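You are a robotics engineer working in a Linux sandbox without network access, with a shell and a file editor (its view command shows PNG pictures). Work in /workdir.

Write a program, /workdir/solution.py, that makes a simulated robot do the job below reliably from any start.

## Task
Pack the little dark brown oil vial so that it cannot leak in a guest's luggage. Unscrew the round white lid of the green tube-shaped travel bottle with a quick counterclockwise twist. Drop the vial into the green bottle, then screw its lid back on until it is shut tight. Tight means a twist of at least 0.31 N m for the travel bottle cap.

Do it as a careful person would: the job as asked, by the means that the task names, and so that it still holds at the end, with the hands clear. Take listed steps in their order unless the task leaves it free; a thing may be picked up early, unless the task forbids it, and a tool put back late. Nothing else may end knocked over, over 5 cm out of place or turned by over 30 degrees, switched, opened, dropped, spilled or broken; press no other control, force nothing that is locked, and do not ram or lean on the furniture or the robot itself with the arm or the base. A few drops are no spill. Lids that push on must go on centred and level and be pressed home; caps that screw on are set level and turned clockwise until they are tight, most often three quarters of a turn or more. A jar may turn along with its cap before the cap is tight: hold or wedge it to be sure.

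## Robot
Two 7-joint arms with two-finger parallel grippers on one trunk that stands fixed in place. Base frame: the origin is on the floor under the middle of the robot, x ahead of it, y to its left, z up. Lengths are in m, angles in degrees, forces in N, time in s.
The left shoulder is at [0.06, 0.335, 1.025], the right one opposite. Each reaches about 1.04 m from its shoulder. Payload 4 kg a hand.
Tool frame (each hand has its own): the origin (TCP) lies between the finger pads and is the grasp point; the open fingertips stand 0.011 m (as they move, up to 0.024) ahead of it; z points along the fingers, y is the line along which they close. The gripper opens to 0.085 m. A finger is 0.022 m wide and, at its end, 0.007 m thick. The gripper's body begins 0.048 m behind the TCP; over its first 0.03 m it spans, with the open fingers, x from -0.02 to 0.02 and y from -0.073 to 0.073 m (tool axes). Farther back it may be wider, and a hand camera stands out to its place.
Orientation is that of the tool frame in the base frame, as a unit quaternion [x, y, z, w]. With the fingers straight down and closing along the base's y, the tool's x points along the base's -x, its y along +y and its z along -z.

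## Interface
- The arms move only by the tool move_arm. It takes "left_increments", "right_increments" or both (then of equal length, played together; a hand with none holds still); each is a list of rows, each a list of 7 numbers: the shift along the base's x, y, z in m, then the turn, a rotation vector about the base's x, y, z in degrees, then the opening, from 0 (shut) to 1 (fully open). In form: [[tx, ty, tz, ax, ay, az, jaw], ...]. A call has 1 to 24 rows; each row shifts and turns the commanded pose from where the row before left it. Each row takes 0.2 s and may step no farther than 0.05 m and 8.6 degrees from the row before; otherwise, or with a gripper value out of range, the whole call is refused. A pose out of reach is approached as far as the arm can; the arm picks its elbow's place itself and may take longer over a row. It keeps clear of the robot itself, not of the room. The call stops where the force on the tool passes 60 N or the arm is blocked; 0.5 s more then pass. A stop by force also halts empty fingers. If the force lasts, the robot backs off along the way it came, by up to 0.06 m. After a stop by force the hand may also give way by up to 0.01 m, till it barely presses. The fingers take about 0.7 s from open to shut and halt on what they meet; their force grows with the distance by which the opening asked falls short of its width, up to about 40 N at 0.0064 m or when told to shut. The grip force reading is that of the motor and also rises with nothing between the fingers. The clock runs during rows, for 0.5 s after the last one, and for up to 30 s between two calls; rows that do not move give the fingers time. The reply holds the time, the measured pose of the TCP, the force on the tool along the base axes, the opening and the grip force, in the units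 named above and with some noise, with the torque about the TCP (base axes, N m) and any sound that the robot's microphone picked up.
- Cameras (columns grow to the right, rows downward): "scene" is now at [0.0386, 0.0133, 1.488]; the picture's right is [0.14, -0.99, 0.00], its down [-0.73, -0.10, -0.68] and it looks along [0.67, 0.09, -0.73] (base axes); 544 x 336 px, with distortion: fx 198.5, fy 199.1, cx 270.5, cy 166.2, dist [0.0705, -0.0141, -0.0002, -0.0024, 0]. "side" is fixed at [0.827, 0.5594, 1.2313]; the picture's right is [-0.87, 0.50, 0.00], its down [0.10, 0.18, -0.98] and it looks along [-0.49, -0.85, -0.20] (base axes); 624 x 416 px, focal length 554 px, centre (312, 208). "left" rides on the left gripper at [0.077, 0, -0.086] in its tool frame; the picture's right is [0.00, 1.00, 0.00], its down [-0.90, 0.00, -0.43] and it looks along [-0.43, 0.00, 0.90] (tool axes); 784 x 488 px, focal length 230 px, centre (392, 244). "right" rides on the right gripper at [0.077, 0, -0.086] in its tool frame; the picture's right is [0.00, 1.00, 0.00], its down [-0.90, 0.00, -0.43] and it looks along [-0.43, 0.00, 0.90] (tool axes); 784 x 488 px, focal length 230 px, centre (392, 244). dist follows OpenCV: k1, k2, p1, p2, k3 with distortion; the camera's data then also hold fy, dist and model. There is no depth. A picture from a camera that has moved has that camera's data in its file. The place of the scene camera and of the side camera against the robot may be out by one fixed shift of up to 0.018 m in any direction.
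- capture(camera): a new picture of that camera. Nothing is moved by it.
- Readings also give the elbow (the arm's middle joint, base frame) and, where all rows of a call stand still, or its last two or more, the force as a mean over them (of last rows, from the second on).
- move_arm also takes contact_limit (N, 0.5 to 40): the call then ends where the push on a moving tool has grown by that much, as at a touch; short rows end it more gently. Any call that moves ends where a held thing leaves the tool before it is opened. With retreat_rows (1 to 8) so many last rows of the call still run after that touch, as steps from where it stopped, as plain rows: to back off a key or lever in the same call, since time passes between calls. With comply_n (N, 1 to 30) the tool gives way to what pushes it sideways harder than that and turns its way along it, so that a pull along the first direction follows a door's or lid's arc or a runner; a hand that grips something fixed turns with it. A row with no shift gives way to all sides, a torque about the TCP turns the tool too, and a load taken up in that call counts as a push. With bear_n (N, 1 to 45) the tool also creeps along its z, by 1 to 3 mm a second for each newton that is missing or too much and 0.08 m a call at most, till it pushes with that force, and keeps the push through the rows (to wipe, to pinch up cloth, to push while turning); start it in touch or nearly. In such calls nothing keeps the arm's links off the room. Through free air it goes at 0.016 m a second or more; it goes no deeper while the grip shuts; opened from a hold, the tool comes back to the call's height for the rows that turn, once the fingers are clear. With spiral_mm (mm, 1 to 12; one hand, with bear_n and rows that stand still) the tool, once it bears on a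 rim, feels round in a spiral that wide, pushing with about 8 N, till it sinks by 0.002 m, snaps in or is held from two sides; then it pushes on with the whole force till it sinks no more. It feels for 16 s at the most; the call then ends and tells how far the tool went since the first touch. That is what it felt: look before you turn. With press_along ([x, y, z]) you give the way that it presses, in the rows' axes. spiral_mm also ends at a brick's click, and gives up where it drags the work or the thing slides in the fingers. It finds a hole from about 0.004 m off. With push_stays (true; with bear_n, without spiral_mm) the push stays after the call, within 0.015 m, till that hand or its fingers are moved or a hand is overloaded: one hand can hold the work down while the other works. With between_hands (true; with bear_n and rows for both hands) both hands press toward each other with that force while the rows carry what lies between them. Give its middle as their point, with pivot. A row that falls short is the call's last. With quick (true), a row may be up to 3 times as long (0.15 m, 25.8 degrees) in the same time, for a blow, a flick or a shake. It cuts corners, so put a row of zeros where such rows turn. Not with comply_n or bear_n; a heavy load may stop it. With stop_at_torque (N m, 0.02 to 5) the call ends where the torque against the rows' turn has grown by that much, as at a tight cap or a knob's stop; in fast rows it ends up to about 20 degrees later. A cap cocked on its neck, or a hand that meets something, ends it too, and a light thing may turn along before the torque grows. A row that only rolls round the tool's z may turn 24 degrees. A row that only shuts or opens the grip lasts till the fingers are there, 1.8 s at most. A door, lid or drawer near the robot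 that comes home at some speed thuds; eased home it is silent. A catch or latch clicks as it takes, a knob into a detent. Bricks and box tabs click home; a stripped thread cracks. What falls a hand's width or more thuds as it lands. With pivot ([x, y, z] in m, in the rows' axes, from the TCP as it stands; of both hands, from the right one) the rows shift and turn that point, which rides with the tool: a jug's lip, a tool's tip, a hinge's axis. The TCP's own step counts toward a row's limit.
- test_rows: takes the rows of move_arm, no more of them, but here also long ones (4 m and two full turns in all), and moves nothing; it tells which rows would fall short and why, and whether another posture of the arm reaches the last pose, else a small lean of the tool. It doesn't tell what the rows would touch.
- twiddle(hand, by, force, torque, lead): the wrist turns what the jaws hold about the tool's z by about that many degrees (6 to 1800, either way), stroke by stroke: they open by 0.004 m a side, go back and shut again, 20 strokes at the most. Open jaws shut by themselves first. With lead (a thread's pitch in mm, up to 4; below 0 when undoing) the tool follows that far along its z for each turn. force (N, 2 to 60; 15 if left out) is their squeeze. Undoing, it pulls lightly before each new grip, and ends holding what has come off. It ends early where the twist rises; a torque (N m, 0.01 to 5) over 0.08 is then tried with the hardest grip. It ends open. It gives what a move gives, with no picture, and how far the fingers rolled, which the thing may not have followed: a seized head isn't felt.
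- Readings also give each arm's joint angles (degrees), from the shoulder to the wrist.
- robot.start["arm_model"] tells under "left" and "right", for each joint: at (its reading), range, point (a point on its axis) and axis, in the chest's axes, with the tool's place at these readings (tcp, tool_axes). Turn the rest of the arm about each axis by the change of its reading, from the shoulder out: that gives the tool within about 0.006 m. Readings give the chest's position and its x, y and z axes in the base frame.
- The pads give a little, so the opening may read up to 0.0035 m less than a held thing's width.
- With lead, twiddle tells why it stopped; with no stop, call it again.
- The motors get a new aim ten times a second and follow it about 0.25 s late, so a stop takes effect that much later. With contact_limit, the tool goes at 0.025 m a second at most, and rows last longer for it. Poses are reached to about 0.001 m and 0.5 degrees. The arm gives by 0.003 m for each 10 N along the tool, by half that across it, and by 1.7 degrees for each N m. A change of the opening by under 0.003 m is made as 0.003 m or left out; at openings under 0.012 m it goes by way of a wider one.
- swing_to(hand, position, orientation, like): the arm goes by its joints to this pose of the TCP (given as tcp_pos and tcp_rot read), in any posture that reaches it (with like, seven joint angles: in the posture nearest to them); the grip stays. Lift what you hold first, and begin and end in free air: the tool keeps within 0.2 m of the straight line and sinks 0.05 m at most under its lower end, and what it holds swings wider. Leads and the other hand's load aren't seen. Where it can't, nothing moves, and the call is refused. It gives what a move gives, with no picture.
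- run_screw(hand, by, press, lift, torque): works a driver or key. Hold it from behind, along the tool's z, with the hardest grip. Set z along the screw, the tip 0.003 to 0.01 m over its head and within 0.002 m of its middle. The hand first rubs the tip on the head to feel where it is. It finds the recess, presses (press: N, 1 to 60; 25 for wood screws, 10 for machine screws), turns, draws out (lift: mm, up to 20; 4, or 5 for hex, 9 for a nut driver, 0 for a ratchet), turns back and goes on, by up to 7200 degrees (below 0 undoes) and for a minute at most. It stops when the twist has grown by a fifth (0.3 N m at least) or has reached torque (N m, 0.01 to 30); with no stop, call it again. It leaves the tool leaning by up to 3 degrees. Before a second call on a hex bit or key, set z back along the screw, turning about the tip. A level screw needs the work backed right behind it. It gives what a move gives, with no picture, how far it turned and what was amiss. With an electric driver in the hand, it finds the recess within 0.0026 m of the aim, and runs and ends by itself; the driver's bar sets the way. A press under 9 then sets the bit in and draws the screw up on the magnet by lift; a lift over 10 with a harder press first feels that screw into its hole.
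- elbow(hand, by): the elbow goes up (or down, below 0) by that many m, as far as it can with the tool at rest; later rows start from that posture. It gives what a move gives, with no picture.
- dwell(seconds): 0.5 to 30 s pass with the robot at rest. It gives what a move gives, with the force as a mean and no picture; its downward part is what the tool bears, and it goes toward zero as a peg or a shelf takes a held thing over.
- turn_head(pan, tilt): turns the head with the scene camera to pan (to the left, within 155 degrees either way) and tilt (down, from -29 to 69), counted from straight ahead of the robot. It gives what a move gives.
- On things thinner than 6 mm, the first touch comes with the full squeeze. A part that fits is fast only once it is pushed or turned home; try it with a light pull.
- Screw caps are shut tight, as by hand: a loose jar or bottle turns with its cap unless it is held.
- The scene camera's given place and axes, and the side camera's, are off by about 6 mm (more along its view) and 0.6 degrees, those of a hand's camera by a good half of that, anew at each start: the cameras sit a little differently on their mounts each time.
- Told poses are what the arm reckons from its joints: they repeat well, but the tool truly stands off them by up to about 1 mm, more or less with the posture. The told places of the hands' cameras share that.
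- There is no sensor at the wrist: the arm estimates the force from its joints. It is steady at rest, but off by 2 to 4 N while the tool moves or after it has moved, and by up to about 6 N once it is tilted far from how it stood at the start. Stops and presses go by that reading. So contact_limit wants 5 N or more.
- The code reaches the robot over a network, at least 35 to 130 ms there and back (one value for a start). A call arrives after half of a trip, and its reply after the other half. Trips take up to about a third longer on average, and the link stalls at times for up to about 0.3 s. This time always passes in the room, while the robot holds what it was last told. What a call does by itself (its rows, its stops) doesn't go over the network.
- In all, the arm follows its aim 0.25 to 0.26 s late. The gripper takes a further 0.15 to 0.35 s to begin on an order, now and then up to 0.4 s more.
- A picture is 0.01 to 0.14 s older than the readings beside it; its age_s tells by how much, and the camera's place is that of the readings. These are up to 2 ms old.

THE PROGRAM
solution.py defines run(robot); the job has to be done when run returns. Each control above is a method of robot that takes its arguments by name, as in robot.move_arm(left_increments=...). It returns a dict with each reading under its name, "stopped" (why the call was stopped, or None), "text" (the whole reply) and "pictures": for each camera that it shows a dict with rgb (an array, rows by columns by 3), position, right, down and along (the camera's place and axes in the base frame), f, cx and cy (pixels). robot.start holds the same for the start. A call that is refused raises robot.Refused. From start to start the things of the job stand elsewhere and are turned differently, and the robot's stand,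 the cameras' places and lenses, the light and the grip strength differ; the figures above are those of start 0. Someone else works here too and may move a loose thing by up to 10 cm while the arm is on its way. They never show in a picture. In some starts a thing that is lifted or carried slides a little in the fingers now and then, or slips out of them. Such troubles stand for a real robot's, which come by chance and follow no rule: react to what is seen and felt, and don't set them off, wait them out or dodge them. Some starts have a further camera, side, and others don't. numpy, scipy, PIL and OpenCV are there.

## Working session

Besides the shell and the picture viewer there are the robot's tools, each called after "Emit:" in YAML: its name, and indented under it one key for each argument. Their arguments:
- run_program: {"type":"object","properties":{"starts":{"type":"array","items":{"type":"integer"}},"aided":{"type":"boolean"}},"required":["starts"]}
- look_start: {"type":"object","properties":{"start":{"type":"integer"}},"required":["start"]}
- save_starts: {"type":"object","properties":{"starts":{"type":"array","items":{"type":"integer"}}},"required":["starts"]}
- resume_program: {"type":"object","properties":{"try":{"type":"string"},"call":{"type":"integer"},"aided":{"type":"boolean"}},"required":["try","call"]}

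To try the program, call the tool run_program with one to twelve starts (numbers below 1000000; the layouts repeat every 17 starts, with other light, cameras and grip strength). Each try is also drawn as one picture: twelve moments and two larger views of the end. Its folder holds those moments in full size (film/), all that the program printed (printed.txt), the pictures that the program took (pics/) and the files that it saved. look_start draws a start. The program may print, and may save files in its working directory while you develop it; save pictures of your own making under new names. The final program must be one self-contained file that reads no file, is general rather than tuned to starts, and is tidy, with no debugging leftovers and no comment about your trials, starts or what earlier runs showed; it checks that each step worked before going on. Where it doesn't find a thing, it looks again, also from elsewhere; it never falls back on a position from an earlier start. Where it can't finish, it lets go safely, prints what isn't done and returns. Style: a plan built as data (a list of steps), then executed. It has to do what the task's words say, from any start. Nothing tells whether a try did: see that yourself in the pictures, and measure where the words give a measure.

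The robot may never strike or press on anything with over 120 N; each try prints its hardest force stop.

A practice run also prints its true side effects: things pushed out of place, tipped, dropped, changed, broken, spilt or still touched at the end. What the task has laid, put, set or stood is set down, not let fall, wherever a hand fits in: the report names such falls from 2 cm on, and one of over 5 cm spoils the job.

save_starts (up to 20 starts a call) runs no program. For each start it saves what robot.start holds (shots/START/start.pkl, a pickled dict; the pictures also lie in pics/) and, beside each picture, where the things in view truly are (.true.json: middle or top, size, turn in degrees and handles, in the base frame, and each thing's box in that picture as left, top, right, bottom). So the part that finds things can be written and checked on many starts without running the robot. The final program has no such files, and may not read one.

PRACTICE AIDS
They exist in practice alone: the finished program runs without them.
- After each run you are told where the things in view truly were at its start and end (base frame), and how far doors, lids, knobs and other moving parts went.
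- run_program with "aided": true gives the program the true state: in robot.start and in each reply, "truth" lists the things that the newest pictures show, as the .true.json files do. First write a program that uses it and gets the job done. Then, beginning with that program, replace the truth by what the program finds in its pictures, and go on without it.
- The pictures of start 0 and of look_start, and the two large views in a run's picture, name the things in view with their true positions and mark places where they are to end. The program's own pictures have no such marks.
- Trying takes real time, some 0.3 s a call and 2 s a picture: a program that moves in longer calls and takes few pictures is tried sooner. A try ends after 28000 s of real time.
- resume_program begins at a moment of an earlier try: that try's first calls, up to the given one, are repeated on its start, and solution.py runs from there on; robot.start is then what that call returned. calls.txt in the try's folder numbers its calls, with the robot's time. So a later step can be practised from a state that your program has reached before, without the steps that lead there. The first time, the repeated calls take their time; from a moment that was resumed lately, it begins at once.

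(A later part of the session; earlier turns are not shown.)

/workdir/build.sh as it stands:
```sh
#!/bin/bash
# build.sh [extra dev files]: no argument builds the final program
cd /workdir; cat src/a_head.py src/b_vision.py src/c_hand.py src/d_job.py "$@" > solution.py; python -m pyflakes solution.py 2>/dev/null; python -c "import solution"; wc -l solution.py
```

```bash
cd /workdir && sed -n 300,560p src/d_job.py; cat src/z_dev.py src/f_base.py src/f1.py
```

```text
                   for pose in (start, goal)) > 0.005:
                break
        height = max(height, start.point[2])
        self.right.move(start.at(at_height(start.point, height)), step=0.012)
        self.right.move(goal.at(at_height(goal.point, height)), step=0.015)

    def put_down(self, pose, axis):
        """Set the right hand's load down under it, where it then has this axis, and leave it."""
        thing = self.right.load = replace(self.right.load, axis=axis)
        pose = pose.at(at_height(pose.point, self.counter.top + thing.half_height))
        self.right.set_down(pose)
        thing = replace(thing, centre=at_height(self.right.pose.point, pose.point[2]))
        self.right.release(open_for(thing))
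        self.right.move(self.right.pose.raised(0.002).backed(0.04), step=0.01)
        if thing.kind is BOTTLE:
            self.bottle = thing
        else:
            self.loose[thing.kind] = thing
        return thing

    def put_aside(self, near):
        thing, start = self.right.load, self.right.pose
        goal = self.moved_to(self.plan_place(thing, near, [self.moved_to(near)]))
        self.carry(goal)
        return self.put_down(goal, Rotation.from_rotvec(UP * (goal.azimuth - start.azimuth), degrees=True).apply(thing.axis))

    def stand_up(self, thing):
        """Lay a fallen thing where there is room, then tip it by quarter turns till its top is up."""
        azimuth = self.right.facing(SIDING) + 75
        stances = [replace(grasp_from_above(thing, azimuth, TIP_FROM), tilt=tilt) for tilt in (TIP_FROM, 70, TIP_TO)]
        place = self.plan_place(thing, SIDING, stances)
        askew = nearest_angle(azimuth - bearing(thing.axis), 0) if thing.lying else 0
        if apart(place, thing.centre) > 0.02 or abs(askew) > 15:
            self.fetch(thing, self.plan_grasp(thing))
            goal = replace(self.right.pose, point=place,
                           azimuth=nearest_angle(self.right.azimuth + askew, self.right.facing(place)))
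            self.carry(goal)
            thing = self.put_down(goal, heading(azimuth) if thing.lying else thing.axis)
        while thing.axis[2] < 0.5:
            along = nearest_angle(bearing(thing.axis), azimuth) if thing.lying else azimuth
            self.fetch(thing, grasp_from_above(thing, along, TIP_FROM))
            swept = np.hypot(thing.kind.radius, thing.kind.height / 2)
            lifted = self.right.pose.at(at_height(self.right.pose.point, self.counter.top + swept + 0.008))
            self.right.move(lifted, step=0.006)
            self.right.move(replace(lifted, tilt=TIP_TO))
            thing = self.put_down(self.right.pose, UP if thing.lying else heading(self.right.azimuth))

    def take_lid_on_bottle(self, roll):
        """Grip the lid on the bottle from straight above, with the hand rolled by so much."""
        lid = Thing(LID, self.bottle.centre + UP * LID_OVER_MIDDLE, UP)
        grasp = grasp_from_above(lid, self.right.facing(lid.centre) + roll, 90)
        self.travel(grasp.raised(0.032), LID_OPENING + 0.01)
        lid = self.sight_lid()
        self.note_bottle(lid.centre)
        if not self.top_measured:
            self.adopt_height(lid)
        self.right.move(grasp.at(lid.centre).raised(0.015), step=0.008, opening=LID_OPENING)
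        self.right.move(grasp.at(lid.centre), step=0.005)
        self.right.grip(lid, 2 * LID.radius)

    def adopt_height(self, shut_lid):
        """Take the counter's height from the closely seen lid, and correct all that stands on it."""
        rise = shut_lid.centre[2] - LID_OVER_MIDDLE - self.bottle.centre[2]
        self.counter.top += rise
        self.bottle = replace(self.bottle, centre=self.bottle.centre + rise * UP)
        self.loose = {kind: replace(thing, centre=thing.centre + rise * UP) for kind, thing in self.loose.items()}
        self.top_measured = True

    def moved_to(self, place):
        """The right hand's pose at another place, rolled as it is against its arm."""
        start = self.right.pose
        roll = np.clip(start.azimuth - self.right.facing(start.point), -ROLL_RANGE, ROLL_RANGE)
        return replace(start, point=place, azimuth=self.right.facing(place) + roll)

    def bring_over_mouth(self):
        """Carry the right hand's load low to the bottle's side, then up and over its mouth."""
        start, load = self.right.pose, self.right.load
        over = self.moved_to(self.bottle.centre + UP * (BOTTLE.height / 2 + 0.015 + load.half_height))
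        if abs(start.tilt - 90) > 5:
            over = replace(over, azimuth=self.right.facing(over.point))
        if apart(start.point, over.point) > 0.12:
            beside = over.point + 0.09 * unit(at_height(start.point - over.point, 0))
            self.carry(start.at(at_height(beside, start.point[2])))
        self.right.move(self.right.pose.at(at_height(self.right.pose.point, over.point[2])), step=0.015)
        self.right.move(over, step=0.015)
        return over

    def park_right(self):
        if self.right.load and not (self.lid_on and self.right.load.kind is LID):
            if apart(self.right.pose.point, self.bottle.centre) < 0.03:
                self.right.move(self.right.pose.raised(0.03), step=0.008)
            self.put_aside(self.right.pose.point)
        if self.right.tcp[2] < LOOKOUTS[0].point[2] - 0.1:
            self.right.release(max(self.right.opening + 0.013, 0.04))
            self.right.head_for(self.aloft(self.right.pose.raised(0.03)), step=0.01)
            self.right.move(replace(LOOKOUTS[0], azimuth=self.right.azimuth, tilt=90))
        self.right.move(LOOKOUTS[0], opening=WIDE_OPEN)

    # ------------------------------------------------------------ steps

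    def make_room(self):
        site = self.plan_hold()
        self.take_bottle(site.azimuth)
        self.carry_bottle(site)
        self.park_left()

    def stand_up_fallen(self):
        for thing in self.fallen():
            self.stand_up(thing)
        self.survey()
        expect(not self.fallen(), "something is still lying over")

    def clear_the_way(self):
        for thing in self.in_the_way():
            self.fetch(thing, self.plan_grasp(thing))
            self.put_aside(SIDING)
        self.park_right()

    def hold_bottle(self):
        site = self.plan_hold()
        stays = apart(site.point, self.bottle.centre) < 0.005
        self.take_bottle(site.azimuth)
        if not stays:
            self.carry_bottle(site)
            self.close_on_bottle(site.azimuth)
        if self.vial_in:
            self.look_for_vial_inside()

    def unscrew(self):
        for _ in range(3):
            self.take_lid_on_bottle(-ROLL_RANGE)
            self.right.roll(2 * ROLL_RANGE, 15, rise=PITCH * 2 * ROLL_RANGE / 360, quick=True)
            if not self.right.feel(self.right.pose.raised(0.022), force=10):
                self.opened, self.lid_on = True, False
                return
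            self.right.release(LID_OPENING)
        raise Trouble("the lid does not come off")

    def lay_lid_aside(self):
        self.put_aside(self.bottle.centre + 0.1 * heading(self.left.azimuth - 20))

    def drop_vial(self):
        vial = self.loose[VIAL]
        self.fetch(vial, self.plan_grasp(vial))
        over = self.bring_over_mouth()
        inside = over.raised(-0.015 - 0.046)
        if self.right.feel(inside, step=0.005) and self.right.pose.point[2] > inside.point[2] + 0.02:
            self.right.rest(3, bear_n=4, spiral_mm=6, press_along=[0, 0, -1])
            self.right.feel(inside.at(at_height(self.right.pose.point, inside.point[2])), step=0.005)
        expect(self.right.pose.point[2] < inside.point[2] + 0.02, "the vial does not go into the mouth")
        self.right.release(open_for(vial))
        self.right.move(self.right.pose.raised(0.04))
        self.look_for_vial_inside()

    def seat_lid(self):
        lid = self.loose[LID]
        self.fetch(lid, self.plan_grasp(lid))
        over = self.bring_over_mouth()
        on_thread = over.raised(-0.015 - THREAD_BELOW_RIM)
        self.right.feel(on_thread.raised(-0.004))
        if self.right.pose.point[2] > on_thread.point[2] + 0.003:
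            self.right.rest(3, bear_n=8, spiral_mm=4, press_along=[0, 0, -1])
        self.right.release(LID_OPENING)
        self.right.move(self.right.pose.raised(0.028), step=0.008)
        self.lid_on, self.screwed = True, 0.0
        self.seated = self.lid_rise() < 0.0065
        expect(self.seated, "the lid does not sit on the thread")

    def lid_rise(self):
        """How much higher the lid is than when shut."""
        return self.sight_lid().centre[2] - self.bottle.centre[2] - LID_OVER_MIDDLE

    def turn_home(self):
        """Turn the gripped lid clockwise till it resists; gives the twist that it then bears at rest."""
        for angle in (200, 90):
            if self.right.roll(-angle, 24, bear_n=6, stop_at_torque=TIGHTENING_TORQUE):
                for nudge in (4, 2, 2, 2, 2, 2, 2):
                    self.right.roll(-nudge, 2)
                    if self.right.twist >= TIGHTENING_TORQUE:
                        break
                break
        self.right.rest(3)
        twist = self.right.twist
        self.right.release(LID_OPENING)
        self.right.rest(3)
        return twist - self.right.twist

    def tighten(self):
        for _ in range(4):
            self.take_lid_on_bottle(ROLL_RANGE)
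            start = self.right.azimuth
            twist = self.turn_home()
            self.screwed += start - self.right.azimuth
            self.right.move(self.right.pose.raised(0.03), step=0.008)
            if twist >= PROOF_TORQUE:
                self.seated = self.tight = self.screwed > 220 or self.lid_rise() < 0.0015
                expect(self.tight, "the lid has jammed before it is down")
                return
        self.seated = False
        raise Trouble("the lid does not get tight")

    def put_bottle_back(self):
        self.park_right()
        if apart(self.bottle.centre, self.home) > 0.02:
            if self.left.load:
                site = self.left.pose.at(at_height(self.home, self.bottle.centre[2]))
            else:
                site = self.plan_hold()
                self.take_bottle(site.azimuth)
            self.carry_bottle(site)
        self.park_left()

    def check(self):
        self.survey()
        expect(self.tight and not self.fallen(), "the bottle does not stand shut with the vial inside")
        self.finished = True


@dataclass(frozen=True)
class Step:
    name: str
    act: Callable
    needed: Callable


PLAN = [
    Step("calibrate the hand cameras", Job.calibrate, lambda job: not job.calibrated),
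    Step("find bottle, lid and vial", Job.survey, lambda job: True),
    Step("move the bottle off what lies against it", Job.make_room, Job.crowded),
    Step("stand up what has fallen", Job.stand_up_fallen, Job.fallen),
    Step("clear the way for the bottle", Job.clear_the_way, lambda job: job.loose and job.in_the_way()),
    Step("hold the bottle", Job.hold_bottle, lambda job: not job.tight),
    Step("unscrew the lid", Job.unscrew, lambda job: job.lid_on and not job.seated),
    Step("lay the lid aside", Job.lay_lid_aside, lambda job: job.right.load),
    Step("drop the vial in", Job.drop_vial, lambda job: not job.vial_in),
    Step("set the lid on", Job.seat_lid, lambda job: not job.seated),
    Step("screw the lid tight", Job.tighten, lambda job: not job.tight),
    Step("put the bottle back", Job.put_bottle_back, lambda job: True),
    Step("check the result", Job.check, lambda job: True),
]
ATTEMPTS = 10


def run(robot):
    """Go through the plan; after a trouble, look afresh and do what is still needed."""
    job = Job(robot)
    for _ in range(ATTEMPTS):
        try:
            for step in PLAN:
                if step.needed(job):
                    step.act(job)
            print("Done: the vial is in the bottle and the lid is tight.")
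            return
        except (Trouble, robot.Refused) as trouble:
            print(f"Could not {step.name}: {trouble}.")
    try:
        job.park()
    except (Trouble, robot.Refused) as trouble:
        print(f"Could not withdraw the hands: {trouble}.")
    goals = {"vial in the bottle": job.vial_in, "lid screwed back tight": job.tight, "final check": job.finished}
    print("Not done:", ", ".join(goal for goal, met in goals.items() if not met) + ".")


# ================================================================ development only
import pickle as _pk, builtins as _bi, traceback as _tb
_log=open('log.txt','w'); _DATA=[]; _T={}; _S={'step':'','n':0}
def _L(*a): _bi.print(*a,file=_log,flush=True)
def _r(v,k=1000): return np.round(np.asarray(v)*k,1).tolist()
def _truth(o):
    for t in o.get('truth') or []:
        n=t['name']
        if 'vial' in n: _T['vial']=t
        elif n.startswith('travel') and (t['yaw']!=90 or t['tilt']>3): _T['lid' if 'cap' in n else 'bottle']=t
class _Spy:
    def __init__(s,r): s.r=r; s.start=r.start; s.Refused=r.Refused
    def __getattr__(s,name):
        def call(**k):
            _S['n']+=1
            for h in ('left','right'):
                if name=='move_arm' and h+'_increments' in k: k=_hook(s.r,h,k)
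            o=getattr(s.r,name)(**k); _truth(o)
            if name=='move_arm':
                h='left' if 'left_increments' in k else 'right'; rows=np.array(k[h+'_increments']); opt={a:b for a,b in k.items() if 'increments' not in a}
                ex=[l[:110] for l in o['text'].split('\n') if ('reach' in l or 'sound' in l) and not o['stopped']]
                _L(f"  {_S['n']} t{o['t']:.0f} {h[0]} n{len(rows)} j{rows[-1,6]:.2f}",opt or '',_r(o[h+'_tcp_pos']),'F',o[h+'_ft_force'],'Tz',o[h+'_ft_torque'][2],'w',_r(o[h+'_opening']),'j7',o[h+'_joint angles'][6],(o['stopped'] or '')[:95],*ex)
            return o
        return call
def _hook(r,h,k): return k
_look=Hand.look
def _look2(self):
    v=_look(self); _DATA.append(dict(n=_S['n'],tag=_S['step'],cam=self.name,pic=v.picture,err=self.mount_error,W=dict(_T),now={k:x for k,x in self.readings.items() if k not in('pictures','text','truth','arm_model')})); return v
Hand.look=_look2
def _desc(t):
    s=f"{t.kind.name} {_r(t.centre)} ax{np.round(t.axis,1).tolist() if t.axis[2]<0.9 else ''} s{t.score:.2f}"
    if t.kind.name in _T: s+=f" err{_r(t.centre-_T[t.kind.name]['centre'])} tilt{_T[t.kind.name]['tilt']}"
    return s
def _wrap(cls,name,show):
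    f=getattr(cls,name)
    def g(self,*a,**k):
        try: o=f(self,*a,**k)
        except Trouble as e: _L(f' ! {name}: {e}'); raise
        _L(f' * {name} [pic {len(_DATA)-1}]',show(self,o)); return o
    setattr(cls,name,g)
_wrap(Job,'locate',lambda j,o:f"missing={o and o.name} lid_on={j.lid_on} vial_in={j.vial_in} "+' | '.join(_desc(t) for t in (j.bottle,*j.loose.values()) if t))
_wrap(Job,'sight_bottle',lambda j,o:_desc(j.bottle))
for _n in ('sight','sight_lid'): _wrap(Job,_n,lambda j,o:_desc(o))
for _n in ('plan_hold','plan_grasp'): _wrap(Job,_n,lambda j,o:f"{_r(o.point)} az{o.azimuth:.0f} t{o.tilt}")
_wrap(Job,'plan_place',lambda j,o:_r(o)); _wrap(Job,'lid_rise',lambda j,o:_r(o)); _wrap(Job,'adopt_height',lambda j,o:_r(j.counter.top))
_wrap(Job,'tighten',lambda j,o:f"screwed {j.screwed:.0f} "+str({k:(t['centre'],t['yaw'],t['tilt']) for k,t in _T.items()}))
def _step(s):
    def act(job):
        _S['step']=s.name; _S['job']=job; _L('==',s.name)
        try: s.act(job)
        except Trouble as e: _L(' !! TROUBLE',e); raise
    return replace(s,act=act)
PLAN=[_step(s) for s in PLAN]
_run=run
def run(robot):
    try: _run(_Spy(robot))
    except Exception: _L(_tb.format_exc()); raise
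    finally: _pk.dump(_DATA,open('data.pkl','wb'))

_F={'done':0,'k':0}
def _drop(k,h,width,frm=0.3):
    rows=[list(r) for r in k[h+'_increments']]; i=int(len(rows)*frm)
    rows=(rows+[[0]*7]*6)[:max(len(rows),i+8)]
    for r in rows[i:i+4]: r[6]=(width+0.012)/0.085
    _L('   #### FAULT'); _F['done']+=1
    return {**k,h+'_increments':rows}
def _level(k,h):
    r=np.array(k[h+'_increments']); return norm(r[:,:2].sum(0))>0.03
def _hook(r,h,k):
    j=_S.get('job')
    if h=='right' and j.right.load and _level(k,h):
        if _S['step'].startswith('lay the') and not _F.get('a'): _F['a']=1; return _drop(k,h,j.right.width,0.15)
        if _S['step'].startswith('drop the') and not _F.get('b') and j.right.tcp[2]>1.0: _F['b']=1; return _drop(k,h,j.right.width,0.0)
    return k
```

```bash
cd /workdir && cp -r src src_bak2 && ./build.sh
```

```text
1154 solution.py
```

Emit:
run_program:
  starts: [55,56,57,58,59,60]

```text
start 55: the program ran to its end; ended at 193 s after 106 calls; force stops 0; side effects: none; picture: runs/019_start55/film.png
truly, at the start (base frame, m): travel bottle middle [0.586, 0.228, 0.908], turned -171.0 degrees; lavender oil vial middle [0.634, -0.039, 0.891], turned -51.0 degrees; travel bottle cap middle [0.586, 0.228, 0.953], turned -171.0 degrees; alarm test key middle [0.645, 0.436, 0.896], slid to -0.0 (shut 0.0, open 0.003)
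truly, at the end (base frame, m): travel bottle middle [0.587, 0.228, 0.908], turned -171.0 degrees; lavender oil vial middle [0.586, 0.229, 0.895], turned -94.0 degrees; travel bottle cap middle [0.587, 0.228, 0.953], turned -132.0 degrees; alarm test key middle [0.645, 0.436, 0.896], slid to -0.0 (shut 0.0, open 0.003); smoke alarm middle [0.66, 0.45, 0.877], turned -100.0 degrees; plain soap round middle [0.83, -0.1, 0.869], turned 90.0 degrees; plain soap round middle [0.845, -0.16, 0.869], turned 90.0 degrees; plain soap round middle [0.83, -0.22, 0.869], turned 90.0 degrees
truly, parts that move: alarm test key slides from 0 (shut) to 3 (open) mm: -0 at the start, -0 to -0 on the way, -0 at the end; spare cells drawer slides from 0 (shut) to 304 (open) mm: 0 at the start, 0 to 0 on the way, 0 at the end; tap parts drawer slides from 0 (shut) to 304 (open) mm: 0 at the start, 0 to 0 on the way, 0 at the end; spare soaps drawer slides from 0 (shut) to 304 (open) mm: 0 at the start, 0 to 0 on the way, 0 at the end
Done: the vial is in the bottle and the lid is tight.

start 56: the program ran to its end; ended at 204 s after 106 calls; force stops 0; side effects: none; picture: runs/019_start56/film.png
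truly, at the start (base frame, m): travel bottle middle [0.78, 0.06, 0.908], turned 9.0 degrees; lavender oil vial middle [0.669, -0.167, 0.891], turned 44.0 degrees
truly, at the end (base frame, m): travel bottle middle [0.78, 0.062, 0.908], turned 1.0 degrees; lavender oil vial middle [0.779, 0.062, 0.895], turned -11.0 degrees; alarm test key middle [0.645, 0.437, 0.896], slid to -0.0 (shut 0.0, open 0.003); smoke alarm middle [0.66, 0.45, 0.877], turned -100.0 degrees; travel bottle cap middle [0.78, 0.062, 0.953], turned 30.0 degrees; plain soap round middle [0.83, -0.1, 0.869], turned 90.0 degrees; plain soap round middle [0.845, -0.16, 0.869], turned 90.0 degrees; plain soap round middle [0.83, -0.22, 0.869], turned 90.0 degrees
truly, parts that move: alarm test key slides from 0 (shut) to 3 (open) mm: -0 at the start, -0 to -0 on the way, -0 at the end; spare cells drawer slides from 0 (shut) to 304 (open) mm: 0 at the start, 0 to 0 on the way, 0 at the end; spare soaps drawer slides from 0 (shut) to 304 (open) mm: 0 at the start, 0 to 0 on the way, 0 at the end; door keys drawer slides from 0 (shut) to 304 (open) mm: 0 at the start, 0 to 0 on the way, 0 at the end
Done: the vial is in the bottle and the lid is tight.

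start 57: the program ran to its end; ended at 249 s after 132 calls; force stops 0; side effects: none; picture: runs/019_start57/film.png
truly, at the start (base frame, m): travel bottle middle [0.563, 0.022, 0.908], turned -136.0 degrees; lavender oil vial middle [0.576, -0.039, 0.891], turned 174.0 degrees; travel bottle cap middle [0.563, 0.022, 0.953], turned -136.0 degrees; travel bottle cap middle [0.722, -0.04, 0.953], turned 90.0 degrees; travel bottle cap middle [0.722, 0.03, 0.953], turned 90.0 degrees; travel bottle middle [0.722, -0.04, 0.908], turned 90.0 degrees; travel bottle middle [0.722, 0.03, 0.908], turned 90.0 degrees
truly, at the end (base frame, m): travel bottle middle [0.564, 0.02, 0.908], turned -142.0 degrees; lavender oil vial middle [0.563, 0.019, 0.895], turned 171.0 degrees; travel bottle cap middle [0.564, 0.02, 0.953], turned -166.0 degrees; alarm test key middle [0.645, 0.386, 0.896], slid to -0.0 (shut 0.0, open 0.003); travel bottle cap middle [0.722, -0.04, 0.953], turned 90.0 degrees; travel bottle cap middle [0.722, 0.03, 0.953], turned 90.0 degrees; smoke alarm middle [0.66, 0.4, 0.877], turned -100.0 degrees; travel bottle middle [0.722, -0.04, 0.908], turned 90.0 degrees; travel bottle middle [0.722, 0.03, 0.908], turned 90.0 degrees; plain soap round middle [0.83, -0.15, 0.869], turned 90.0 degrees
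truly, parts that move: alarm test key slides from 0 (shut) to 3 (open) mm: -0 at the start, -0 to -0 on the way, -0 at the end; spare cells drawer slides from 0 (shut) to 304 (open) mm: 0 at the start, 0 to 0 on the way, 0 at the end; shampoo refill pump slides from 0 (shut) to 16 (open) mm: -0 at the start, -0 to -0 on the way, -0 at the end; spare soaps drawer slides from 0 (shut) to 304 (open) mm: 0 at the start, 0 to 0 on the way, 0 at the end
Could not unscrew the lid: the lid slipped out of the right hand.
Done: the vial is in the bottle and the lid is tight.

start 58: the program ran to its end; ended at 187 s after 103 calls; force stops 0; side effects: none; picture: runs/019_start58/film.png
truly, at the start (base frame, m): travel bottle middle [0.673, 0.142, 0.908], turned 12.0 degrees; lavender oil vial middle [0.714, -0.12, 0.891], turned 173.0 degrees; travel bottle cap middle [0.673, 0.142, 0.953], turned 12.0 degrees
truly, at the end (base frame, m): travel bottle middle [0.673, 0.141, 0.908], turned 11.0 degrees; lavender oil vial middle [0.674, 0.14, 0.895], turned 127.0 degrees; alarm test key middle [0.695, 0.436, 0.896], slid to -0.0 (shut 0.0, open 0.003); travel bottle cap middle [0.673, 0.141, 0.953], turned 44.0 degrees; smoke alarm middle [0.71, 0.45, 0.877], turned -100.0 degrees
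truly, parts that move: alarm test key slides from 0 (shut) to 3 (open) mm: -0 at the start, -0 to -0 on the way, -0 at the end; spare cells drawer slides from 0 (shut) to 304 (open) mm: 0 at the start, 0 to 0 on the way, 0 at the end; tap parts drawer slides from 0 (shut) to 304 (open) mm: 0 at the start, 0 to 0 on the way, 0 at the end; spare soaps drawer slides from 0 (shut) to 304 (open) mm: 0 at the start, 0 to 0 on the way, 0 at the end; door keys drawer slides from 0 (shut) to 304 (open) mm: 0 at the start, 0 to 0 on the way, 0 at the end
Done: the vial is in the bottle and the lid is tight.

start 59: the program ran to its end; ended at 187 s after 105 calls; force stops 0; side effects: none; picture: runs/019_start59/film.png
truly, at the start (base frame, m): travel bottle middle [0.677, -0.063, 0.908], turned -34.0 degrees; lavender oil vial middle [0.608, -0.249, 0.891], turned -23.0 degrees; travel bottle cap middle [0.677, -0.063, 0.953], turned -34.0 degrees
truly, at the end (base frame, m): travel bottle middle [0.677, -0.063, 0.908], turned -31.0 degrees; lavender oil vial middle [0.678, -0.065, 0.895], turned -8.0 degrees; travel bottle cap middle [0.677, -0.063, 0.953], turned -4.0 degrees; alarm test key middle [0.645, 0.337, 0.896], slid to -0.0 (shut 0.0, open 0.003); smoke alarm middle [0.66, 0.35, 0.877], turned -100.0 degrees; travel bottle cap middle [0.771, -0.09, 0.953], turned 90.0 degrees; travel bottle cap middle [0.771, -0.02, 0.953], turned 90.0 degrees; travel bottle middle [0.771, -0.09, 0.908], turned 90.0 degrees; travel bottle middle [0.771, -0.02, 0.908], turned 90.0 degrees; plain soap round middle [0.83, -0.2, 0.869], turned 90.0 degrees
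truly, parts that move: alarm test key slides from 0 (shut) to 3 (open) mm: -0 at the start, -0 to -0 on the way, -0 at the end; spare cells drawer slides from 0 (shut) to 304 (open) mm: 0 at the start, 0 to 0 on the way, 0 at the end; shampoo refill pump slides from 0 (shut) to 16 (open) mm: -0 at the start, -0 to -0 on the way, -0 at the end; spare soaps drawer slides from 0 (shut) to 304 (open) mm: 0 at the start, 0 to 0 on the way, 0 at the end
Done: the vial is in the bottle and the lid is tight.

start 60: the program ran to its end; ended at 188 s after 103 calls; force stops 0; side effects: none; picture: runs/019_start60/film.png
truly, at the start (base frame, m): travel bottle middle [0.531, 0.127, 0.908], turned 60.0 degrees; lavender oil vial middle [0.505, -0.13, 0.891], turned -51.0 degrees; travel bottle cap middle [0.531, 0.127, 0.953], turned 60.0 degrees; alarm test key middle [0.595, 0.386, 0.896], slid to -0.0 (shut 0.0, open 0.003); smoke alarm middle [0.61, 0.4, 0.877], turned -100.0 degrees
truly, at the end (base frame, m): travel bottle middle [0.531, 0.128, 0.908], turned 67.0 degrees; lavender oil vial middle [0.529, 0.131, 0.895], turned -50.0 degrees; alarm test key middle [0.595, 0.386, 0.896], slid to -0.0 (shut 0.0, open 0.003); smoke alarm middle [0.61, 0.4, 0.877], turned -100.0 degrees; travel bottle cap middle [0.531, 0.128, 0.953], turned 90.0 degrees; plain soap round middle [0.78, -0.15, 0.869], turned 90.0 degrees; travel bottle cap middle [0.871, -0.04, 0.953], turned 90.0 degrees; plain soap round middle [0.795, -0.21, 0.869], turned 90.0 degrees; travel bottle cap middle [0.871, 0.03, 0.953], turned 90.0 degrees; plain soap round middle [0.78, -0.27, 0.869], turned 90.0 degrees; travel bottle middle [0.871, -0.04, 0.908], turned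 90.0 degrees; light bulb middle [0.84, 0.33, 0.907], turned 90.0 degrees; travel bottle middle [0.871, 0.03, 0.908], turned 90.0 degrees
truly, parts that move: alarm test key slides from 0 (shut) to 3 (open) mm: -0 at the start, -0 to -0 on the way, -0 at the end; spare cells drawer slides from 0 (shut) to 304 (open) mm: 0 at the start, 0 to 0 on the way, 0 at the end; tap parts drawer slides from 0 (shut) to 304 (open) mm: 0 at the start, 0 to 0 on the way, 0 at the end; spare soaps drawer slides from 0 (shut) to 304 (open) mm: 0 at the start, 0 to 0 on the way, 0 at the end
Done: the vial is in the bottle and the lid is tight.
```

```bash
cd /workdir && ls runs/019_start57 runs/019_start57/pics | head -60; cut -c1-220 runs/019_start57/calls.txt | sed -n 25,132p
```

```text
runs/019_start57:
calls.txt
film
film.png
pics
printed.txt
solution.py

runs/019_start57/pics:
000_left.json
000_left.png
000_right.json
000_right.png
000_scene.json
000_scene.png
000_side.json
000_side.png
004_right.json
004_right.png
007_right.json
007_right.png
008_left.json
008_left.png
010_left.json
010_left.png
011_right.json
011_right.png
014_right.json
014_right.png
018_left.json
018_left.png
020_left.json
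020_left.png
030_left.json
030_left.png
038_right.json
038_right.png
039_left.json
039_left.png
057_left.json
057_left.png
058_right.json
058_right.png
061_right.json
061_right.png
065_left.json
065_left.png
067_left.json
067_left.png
075_right.json
075_right.png
076_left.json
076_left.png
093_right.json
093_right.png
095_right.json
095_right.png
104_left.json
104_left.png
108_right.json
25 52.5 s move_arm
26 54.4 s move_arm
27 59.9 s move_arm
28 63.1 s move_arm
29 63.9 s move_arm
30 64.0 s capture
31 64.1 s capture
32 65.7 s move_arm
33 67.1 s move_arm
34 68.6 s move_arm
35 74.0 s move_arm
36 76.1 s move_arm
37 77.5 s move_arm
38 78.9 s move_arm
39 82.9 s move_arm
40 85.0 s move_arm
41 86.2 s move_arm
42 88.0 s move_arm
43 89.7 s move_arm
44 92.6 s move_arm
45 92.9 s capture
46 93.0 s capture
47 95.8 s move_arm
48 96.0 s capture
49 108.8 s move_arm
50 110.4 s move_arm
51 110.5 s capture
52 112.0 s move_arm
53 112.1 s capture
54 113.6 s move_arm
55 115.3 s move_arm
56 120.9 s move_arm
57 124.1 s move_arm
58 124.9 s move_arm
59 125.0 s capture
60 125.1 s capture
61 126.2 s move_arm
62 127.6 s move_arm
63 129.5 s move_arm
64 135.1 s move_arm
65 137.3 s move_arm
66 138.1 s move_arm
67 141.1 s move_arm
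68 143.3 s move_arm
69 145.6 s move_arm
70 146.8 s move_arm
71 148.4 s move_arm
72 149.8 s move_arm
73 151.2 s move_arm
74 151.4 s capture
75 153.4 s move_arm
76 153.5 s capture
77 154.8 s move_arm
78 156.2 s move_arm
79 158.4 s move_arm
80 160.4 s move_arm
81 163.6 s move_arm
82 165.0 s move_arm
83 166.1 s move_arm
84 166.2 s capture
85 168.6 s move_arm
86 169.6 s move_arm
87 169.7 s capture
88 171.8 s move_arm
89 171.9 s capture
90 173.4 s move_arm
91 175.3 s move_arm
92 176.3 s move_arm
93 178.2 s move_arm
94 180.2 s move_arm
95 182.0 s move_arm
96 184.3 s move_arm
97 189.7 s move_arm
98 190.9 s move_arm
99 192.3 s move_arm
100 192.4 s capture
101 192.6 s capture
102 194.0 s move_arm
103 194.1 s capture
104 194.2 s capture
105 195.3 s move_arm
106 196.5 s move_arm
107 198.6 s move_arm
108 204.4 s move_arm
109 210.3 s move_arm
110 211.3 s move_arm
111 212.3 s move_arm
112 213.7 s move_arm
113 214.8 s move_arm
114 216.1 s move_arm
115 217.5 s move_arm
116 218.7 s move_arm
117 219.9 s move_arm
118 223.7 s move_arm
119 229.2 s move_arm
120 231.4 s move_arm
121 232.8 s move_arm
122 234.2 s move_arm
123 236.4 s move_arm
124 237.8 s move_arm
125 238.6 s move_arm
126 241.1 s move_arm
127 242.7 s move_arm
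128 245.9 s move_arm
129 246.0 s capture
130 246.2 s capture
131 249.0 s move_arm
132 249.1 s capture
```

View /workdir/runs/019_start57/film.png

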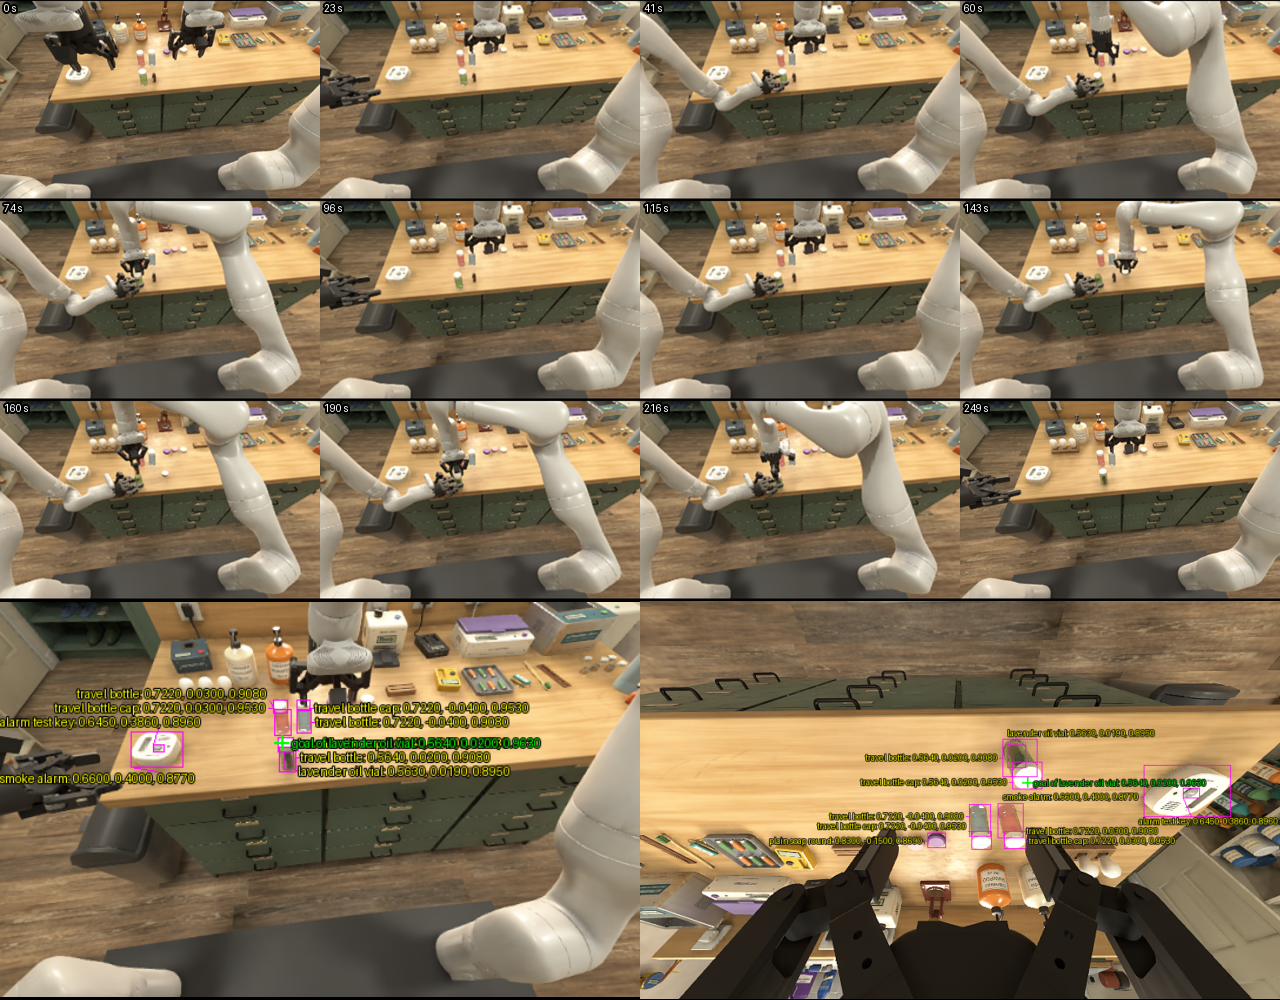

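```bash
cd /workdir && cat dd.py sm.py t13.py; ls runs | tr '\n' ' '; ls runs/018_start53 runs/018_start53/pics | head -12
```

```text
import pickle,glob,time,numpy as np
from scipy.spatial.transform import Rotation as Rot
np.set_printoptions(precision=1,suppress=True,linewidth=200)
exec(open('src/a_head.py').read()+open('src/b_vision.py').read()+open('src/c_hand.py').read()+open('src/d_job.py').read())
def load(r): return pickle.load(open(glob.glob(f'runs/{r}*/data.pkl')[0],'rb'))
def mk(d,err=None):
    h=d['cam']; return View(d['pic'],np.array(d['now'][h+'_tcp_pos']),Rot.from_quat(d['now'][h+'_tcp_rot']).as_matrix(),d['now'][h+'_opening'],d['err'] if err is None else err)
def C(d,k): return np.array(d['W'][k]['centre'])
def desc(t): return f"{t.kind.name} {np.round(t.centre*1000,1)} ax{np.round(t.axis,1)} s{t.score:.2f}"
class R0: start={}
import sys,re,glob
for pat in sys.argv[1:]:
  for f in sorted(glob.glob(f'runs/{pat}*/log.txt')):
    out=[]; L=open(f).read().split('\n'); 
    for i,l in enumerate(L):
        m=re.match(r' \* (\w+) \[pic (\d+)\] (.*)',l)
        if l.startswith('== '): out.append('|'+l[3:9].strip())
        elif m:
            n,p,r=m.groups()
            if n.startswith('sight') or n=='locate':
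                out+= [f"{k[0]}{s[1:]}({e.replace(' ','')})" for k,s,e in re.findall(r'(\w+) \[[^\]]*\] ax\S*(?: \S+ \S+\])? s(\S+) err\[([^\]]*)\]',r) if n!='sight_bottle' or max(abs(float(x)) for x in e.split(',')[:2])>2.5]
                if n=='locate' and 'missing=None' not in r: out.append(r[:14])
            elif n in('adopt_height','lid_rise'): out.append(n[0].upper()+r)
            elif n=='tighten': out.append(r[:11])
            elif n=='plan_grasp': out.append(r.split('] ')[1])
        elif l.startswith(' !!'): out.append('\n   '+l+'\n   ')
        elif 'reach' in l: out.append('REACH'+l.split()[0])
        elif 'sound' in l: out.append('SND'+l.split()[0])
        elif 'stop_at_torque' in l and 'stopped' in l:
            tz=[re.search(r'Tz (\S+)',L[i+k]).group(1) for k in (2,4) if 'Tz' in L[i+k]]; out.append('Tz'+'/'.join(tz))
        elif 'spiral' in l: out.append('sp:'+l.split('): ')[-1][:14])
    print(f.split('/')[1][4:],' '.join(out))
from dd import *
from multiprocessing import Pool
cv2.setNumThreads(1)
SV=pickle.load(open('surveys.pkl','rb'))
def one(i):
    name,T,W=SV[i]; j=Job(R0); j.locate([mk(d) for d in SV[i-1][1]]); c=j.counter; V=[mk(d) for d in T]; b=np.array(W['bottle']['centre']); v=np.array(W['vial']['centre']); t0=time.time()
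    B,L=c.find_bottle(V); S=c.sightings(VIAL,V); fl=c.find(LID,V)
    return f"{name[4:]:18} B{B.score:.2f} {'LYING' if B.lying else ''} e{apart(B.centre,b)*1000:.0f} L{L.score:.2f} | V "+' '.join(f"{t.score:.2f}@{apart(t.centre,v)*1000:.0f}" for t in S)+f" | falseL {fl.score:.2f} {fl.centre[:2]} {fl.lying:d} {time.time()-t0:.1f}s"
if __name__=='__main__':
    print('\n'.join(Pool().map(one,[i for i,s in enumerate(SV) if 'last' in s[0]])))
002_start10 003_start10 004_start10 005_start10 006_start10 007_start10 008_start10 009_start17 009_start18 009_start19 009_start20 009_start21 009_start22 010_start23 010_start24 011_start25 011_start26 011_start27 011_start28 011_start29 011_start30 011_start31 011_start32 011_start33 012_start27 013_start34 014_start35 014_start36 014_start37 014_start38 014_start39 014_start40 015_start41 015_start42 015_start43 015_start44 015_start45 015_start46 015_start47 015_start48 015_start49 015_start50 016_start25 016_start31 016_start33 017_start51 017_start52 017_start53 017_start54 018_start51 018_start53 018_start54 019_start55 019_start56 019_start57 019_start58 019_start59 019_start60 runs/018_start53:
calls.txt
data.pkl
film
film.png
log.txt
pics
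printed.txt
solution.py

runs/018_start53/pics:
000_left.json
```

```bash
cd /workdir && grep -hE "^ \* (sight|locate)|TROUBLE|FAULT|^==" runs/018_start53/log.txt | cut -c1-260 | head -90
```

```text
== calibrate the hand cameras
== find bottle, lid and vial
 * locate [pic 5] missing=None lid_on=True vial_in=False bottle [669.1, 52.7, 908.5] ax s0.44 err[0.1, -2.3, 0.5] tilt0 | vial [569.6, -165.0, 891.0] ax s0.61 err[-0.4, -1.0, 0.0] tilt0
== hold the bottle
 * sight_bottle [pic 6] bottle [667.9, 56.9, 908.5] ax s0.44 err[-1.1, 1.9, 0.5] tilt0
 * sight_bottle [pic 7] bottle [667.7, 57.2, 908.5] ax s0.44 err[-1.3, 2.2, 0.5] tilt0
 * sight_bottle [pic 8] bottle [602.2, -50.4, 908.5] ax s0.44 err[-0.8, 1.6, 0.5] tilt0
== unscrew the lid
 * sight_lid [pic 10] lid [603.0, -52.0, 953.9] ax s0.78 err[0.0, -1.0, 0.9] tilt0
== lay the lid aside
   #### FAULT
 !! TROUBLE the lid slipped out of the right hand
== find bottle, lid and vial
 * locate [pic 13] missing=None lid_on=False vial_in=False bottle [603.5, -52.5, 908.4] ax s0.47 err[0.5, -1.5, 0.4] tilt0 | lid [672.4, -172.6, 866.9] ax[0.0, 0.0, -1.0] s0.64 err[0.4, -1.6, -0.1] tilt180 | vial [569.9, -165.1, 890.9] ax s0.61 err[-0.1, -1.1,
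== stand up what has fallen
 * sight [pic 14] lid [671.1, -169.9, 866.9] ax[0.0, 0.0, -1.0] s0.76 err[-0.9, 1.1, -0.1] tilt180
 * sight [pic 15] lid [671.6, -170.0, 866.9] ax[0.0, 0.0, -1.0] s0.77 err[-0.4, 1.0, -0.1] tilt180
 * sight [pic 16] lid [609.9, -309.3, 866.9] ax[0.0, 0.0, -1.0] s0.63 err[-0.1, 0.7, -0.1] tilt180
 * sight [pic 17] lid [610.0, -310.0, 866.9] ax[0.0, 0.0, -1.0] s0.61 err[-0.0, -0.0, -0.1] tilt180
 !! TROUBLE the lid is no longer where it was
== find bottle, lid and vial
 * locate [pic 21] missing=lid lid_on=False vial_in=False bottle [603.5, -52.5, 908.4] ax s0.47 err[0.5, -1.5, 0.4] tilt0 | vial [569.9, -165.1, 890.9] ax s0.61 err[-0.1, -1.1, -0.1] tilt0 | lid [610.0, -310.7, 880.2] ax[0.2, 1.0, 0.0] s0.61 err[-0.0, 1.3, 0.2
 * locate [pic 22] missing=lid lid_on=False vial_in=False bottle [603.5, -52.5, 908.4] ax s0.47 err[0.5, -1.5, 0.4] tilt0 | vial [569.9, -165.1, 890.9] ax s0.61 err[-0.1, -1.1, -0.1] tilt0 | lid [610.0, -310.7, 880.2] ax[0.2, 1.0, 0.0] s0.61 err[-0.0, 1.3, 0.2
 * locate [pic 23] missing=None lid_on=False vial_in=False bottle [603.5, -52.8, 908.4] ax s0.47 err[0.5, -1.8, 0.4] tilt0 | lid [611.3, -311.8, 880.2] ax[-0.0, -1.0, -0.0] s0.41 err[1.3, 0.2, 0.2] tilt90 | vial [569.8, -165.2, 890.9] ax s0.61 err[-0.2, -1.2, 
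== stand up what has fallen
 * sight [pic 24] lid [609.2, -312.1, 880.2] ax[-0.1, -1.0, 0.0] s0.49 err[-0.8, -0.1, 0.2] tilt90
 !! TROUBLE the lid is no longer where it was
== find bottle, lid and vial
 * locate [pic 28] missing=lid lid_on=False vial_in=False bottle [603.5, -52.8, 908.4] ax s0.47 err[0.5, -1.8, 0.4] tilt0 | lid [611.3, -311.8, 880.2] ax[-0.0, -1.0, -0.0] s0.41 err[1.3, 0.2, 0.2] tilt90 | vial [569.8, -165.2, 890.9] ax s0.61 err[-0.2, -1.2, -
 * locate [pic 29] missing=lid lid_on=False vial_in=False bottle [603.5, -52.8, 908.4] ax s0.47 err[0.5, -1.8, 0.4] tilt0 | lid [611.3, -311.8, 880.2] ax[-0.0, -1.0, -0.0] s0.41 err[1.3, 0.2, 0.2] tilt90 | vial [569.8, -165.2, 890.9] ax s0.61 err[-0.2, -1.2, -
 * locate [pic 30] missing=None lid_on=False vial_in=False bottle [603.1, -51.9, 908.4] ax s0.48 err[0.1, -0.9, 0.4] tilt0 | lid [611.2, -311.4, 880.2] ax[-0.0, -1.0, -0.0] s0.41 err[1.2, 0.6, 0.2] tilt90 | vial [569.5, -164.8, 890.9] ax s0.59 err[-0.5, -0.8, 
== stand up what has fallen
 * sight [pic 31] lid [609.2, -311.6, 880.2] ax[-0.1, -1.0, 0.0] s0.53 err[-0.8, 0.4, 0.2] tilt90
 !! TROUBLE the lid is no longer where it was
== find bottle, lid and vial
 * locate [pic 35] missing=lid lid_on=False vial_in=False bottle [603.1, -51.9, 908.4] ax s0.48 err[0.1, -0.9, 0.4] tilt0 | lid [611.2, -311.4, 880.2] ax[-0.0, -1.0, -0.0] s0.41 err[1.2, 0.6, 0.2] tilt90 | vial [569.5, -164.8, 890.9] ax s0.59 err[-0.5, -0.8, -
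 * locate [pic 36] missing=lid lid_on=False vial_in=False bottle [603.1, -51.9, 908.4] ax s0.48 err[0.1, -0.9, 0.4] tilt0 | lid [611.2, -311.4, 880.2] ax[-0.0, -1.0, -0.0] s0.41 err[1.2, 0.6, 0.2] tilt90 | vial [569.5, -164.8, 890.9] ax s0.59 err[-0.5, -0.8, -
 * locate [pic 37] missing=None lid_on=False vial_in=False bottle [603.4, -52.3, 908.4] ax s0.47 err[0.4, -1.3, 0.4] tilt0 | lid [610.2, -311.7, 880.2] ax[-0.0, -1.0, -0.0] s0.41 err[0.2, 0.3, 0.2] tilt90 | vial [569.6, -165.0, 890.9] ax s0.60 err[-0.4, -1.0, 
== stand up what has fallen
 * sight [pic 38] lid [610.4, -311.7, 880.2] ax[-0.1, -1.0, 0.0] s0.48 err[0.4, 0.3, 0.2] tilt90
 !! TROUBLE the lid is no longer where it was
== find bottle, lid and vial
 * locate [pic 42] missing=lid lid_on=False vial_in=False bottle [603.4, -52.3, 908.4] ax s0.47 err[0.4, -1.3, 0.4] tilt0 | lid [610.2, -311.7, 880.2] ax[-0.0, -1.0, -0.0] s0.41 err[0.2, 0.3, 0.2] tilt90 | vial [569.6, -165.0, 890.9] ax s0.60 err[-0.4, -1.0, -
 * locate [pic 43] missing=lid lid_on=False vial_in=False bottle [603.4, -52.3, 908.4] ax s0.47 err[0.4, -1.3, 0.4] tilt0 | lid [610.2, -311.7, 880.2] ax[-0.0, -1.0, -0.0] s0.41 err[0.2, 0.3, 0.2] tilt90 | vial [569.6, -165.0, 890.9] ax s0.60 err[-0.4, -1.0, -
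 * locate [pic 44] missing=None lid_on=False vial_in=False bottle [603.2, -52.3, 908.4] ax s0.47 err[0.2, -1.3, 0.4] tilt0 | lid [611.2, -311.9, 880.2] ax[0.1, 1.0, 0.0] s0.42 err[1.2, 0.1, 0.2] tilt90 | vial [568.7, -164.3, 890.9] ax s0.60 err[-1.3, -0.3, -0.
== stand up what has fallen
 !! TROUBLE the lid is no longer where it was
== find bottle, lid and vial
 * locate [pic 48] missing=lid lid_on=False vial_in=False bottle [603.2, -52.3, 908.4] ax s0.47 err[0.2, -1.3, 0.4] tilt0 | lid [611.2, -311.9, 880.2] ax[0.1, 1.0, 0.0] s0.42 err[1.2, 0.1, 0.2] tilt90 | vial [568.7, -164.3, 890.9] ax s0.60 err[-1.3, -0.3, -0.1
 * locate [pic 49] missing=lid lid_on=False vial_in=False bottle [603.2, -52.3, 908.4] ax s0.47 err[0.2, -1.3, 0.4] tilt0 | lid [611.2, -311.9, 880.2] ax[0.1, 1.0, 0.0] s0.42 err[1.2, 0.1, 0.2] tilt90 | vial [568.7, -164.3, 890.9] ax s0.60 err[-1.3, -0.3, -0.1
 * locate [pic 50] missing=lid lid_on=False vial_in=False bottle [603.2, -52.3, 908.4] ax s0.47 err[0.2, -1.3, 0.4] tilt0 | lid [611.2, -311.9, 880.2] ax[0.1, 1.0, 0.0] s0.42 err[1.2, 0.1, 0.2] tilt90 | vial [568.7, -164.3, 890.9] ax s0.60 err[-1.3, -0.3, -0.1
 * locate [pic 51] missing=None lid_on=False vial_in=False bottle [602.1, -49.3, 908.4] ax s0.50 err[-0.9, 1.7, 0.4] tilt0 | lid [610.6, -310.4, 880.2] ax[0.3, 1.0, 0.0] s0.48 err[0.6, 1.6, 0.2] tilt90 | vial [569.5, -165.2, 890.9] ax s0.60 err[-0.5, -1.2, -0.
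== stand up what has fallen
 * sight [pic 52] lid [609.5, -312.4, 880.2] ax[0.0, 1.0, 0.0] s0.48 err[-0.5, -0.4, 0.2] tilt90
 * sight [pic 53] lid [610.8, -312.1, 880.2] ax[0.1, 1.0, 0.0] s0.51 err[0.8, -0.1, 0.2] tilt90
 * locate [pic 56] missing=None lid_on=False vial_in=False bottle [603.3, -52.2, 908.4] ax s0.45 err[0.3, -1.2, 0.4] tilt0 | lid [613.5, -317.5, 866.9] ax s0.57 err[0.5, -2.5, -0.1] tilt0 | vial [569.6, -165.1, 890.9] ax s0.59 err[-0.4, -1.1, -0.1] tilt0
== hold the bottle
 * sight_bottle [pic 57] bottle [603.3, -52.3, 908.4] ax s0.45 err[0.3, -1.3, 0.4] tilt0
 * sight_bottle [pic 58] bottle [603.4, -51.8, 908.4] ax s0.45 err[0.4, -0.8, 0.4] tilt0
== drop the vial in
 * sight [pic 59] vial [569.6, -164.6, 890.9] ax s0.61 err[-0.4, -0.6, -0.1] tilt0
 * sight [pic 60] vial [570.0, -164.2, 890.9] ax s0.65 err[0.0, -0.2, -0.1] tilt0
   #### FAULT
 !! TROUBLE the vial slipped out of the right hand
== find bottle, lid and vial
 * locate [pic 63] missing=None lid_on=False vial_in=False bottle [603.1, -52.9, 908.4] ax s0.47 err[0.1, -0.9, 0.4] tilt0 | lid [613.0, -317.5, 866.9] ax s0.56 err[-0.0, -2.5, -0.1] tilt0 | vial [612.4, -178.2, 871.9] ax[0.8, -0.6, 0.0] s0.45 err[0.4, -2.2, -
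== stand up what has fallen
 * sight [pic 64] vial [608.7, -177.5, 871.9] ax[0.8, -0.6, 0.0] s0.41 err[-3.3, -1.5, -0.1] tilt90
 * sight [pic 65] vial [609.8, -176.9, 871.9] ax[0.8, -0.6, 0.0] s0.44 err[-2.2, -0.9, -0.1] tilt90
 * sight [pic 66] vial [601.8, -409.5, 871.9] ax[0.1, 1.0, 0.0] s0.52 err[1.8, 0.5, -0.1] tilt90
 * sight [pic 67] vial [599.8, -409.3, 871.9] ax[0.1, 1.0, 0.0] s0.55 err[-0.2, 0.7, -0.1] tilt90
 * locate [pic 70] missing=None lid_on=False vial_in=False bottle [603.1, -52.5, 908.4] ax s0.47 err[0.1, -0.5, 0.4] tilt0 | lid [613.3, -317.7, 866.9] ax s0.57 err[0.3, -2.7, -0.1] tilt0 | vial [600.8, -413.5, 890.9] ax s0.55 err[-0.2, -2.5, -0.1] tilt0
== hold the bottle
 * sight_bottle [pic 71] bottle [602.9, -51.9, 908.4] ax s0.47 err[-0.1, 0.1, 0.4] tilt0
 * sight_bottle [pic 72] bottle [602.7, -51.9, 908.4] ax s0.47 err[-0.3, 0.1, 0.4] tilt0
== drop the vial in
 * sight [pic 73] vial [599.8, -410.9, 890.9] ax s0.52 err[-1.2, 0.1, -0.1] tilt0
 * sight [pic 74] vial [600.6, -410.8, 890.9] ax s0.57 err[-0.4, 0.2, -0.1] tilt0
== set the lid on
 * sight [pic 76] lid [612.5, -315.9, 866.9] ax s0.75 err[-0.5, -0.9, -0.1] tilt0
 * sight [pic 77] lid [612.4, -315.4, 866.9] ax s0.70 err[-0.6, -0.4, -0.1] tilt0
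 * sight_lid [pic 79] lid [602.1, -52.1, 956.6] ax s0.70 err[-0.9, -0.1, 0.6] tilt0
== screw the lid tight
 * sight_lid [pic 81] lid [602.4, -52.1, 956.6] ax s0.73 err[-0.6, -0.1, 0.6] tilt0
== put the bottle back
== check the result
 * locate [pic 84] missing=None lid_on=True vial_in=True bottle [667.4, 54.8, 908.4] ax s0.39 err[0.4, -2.2, 0.4] tilt0
```

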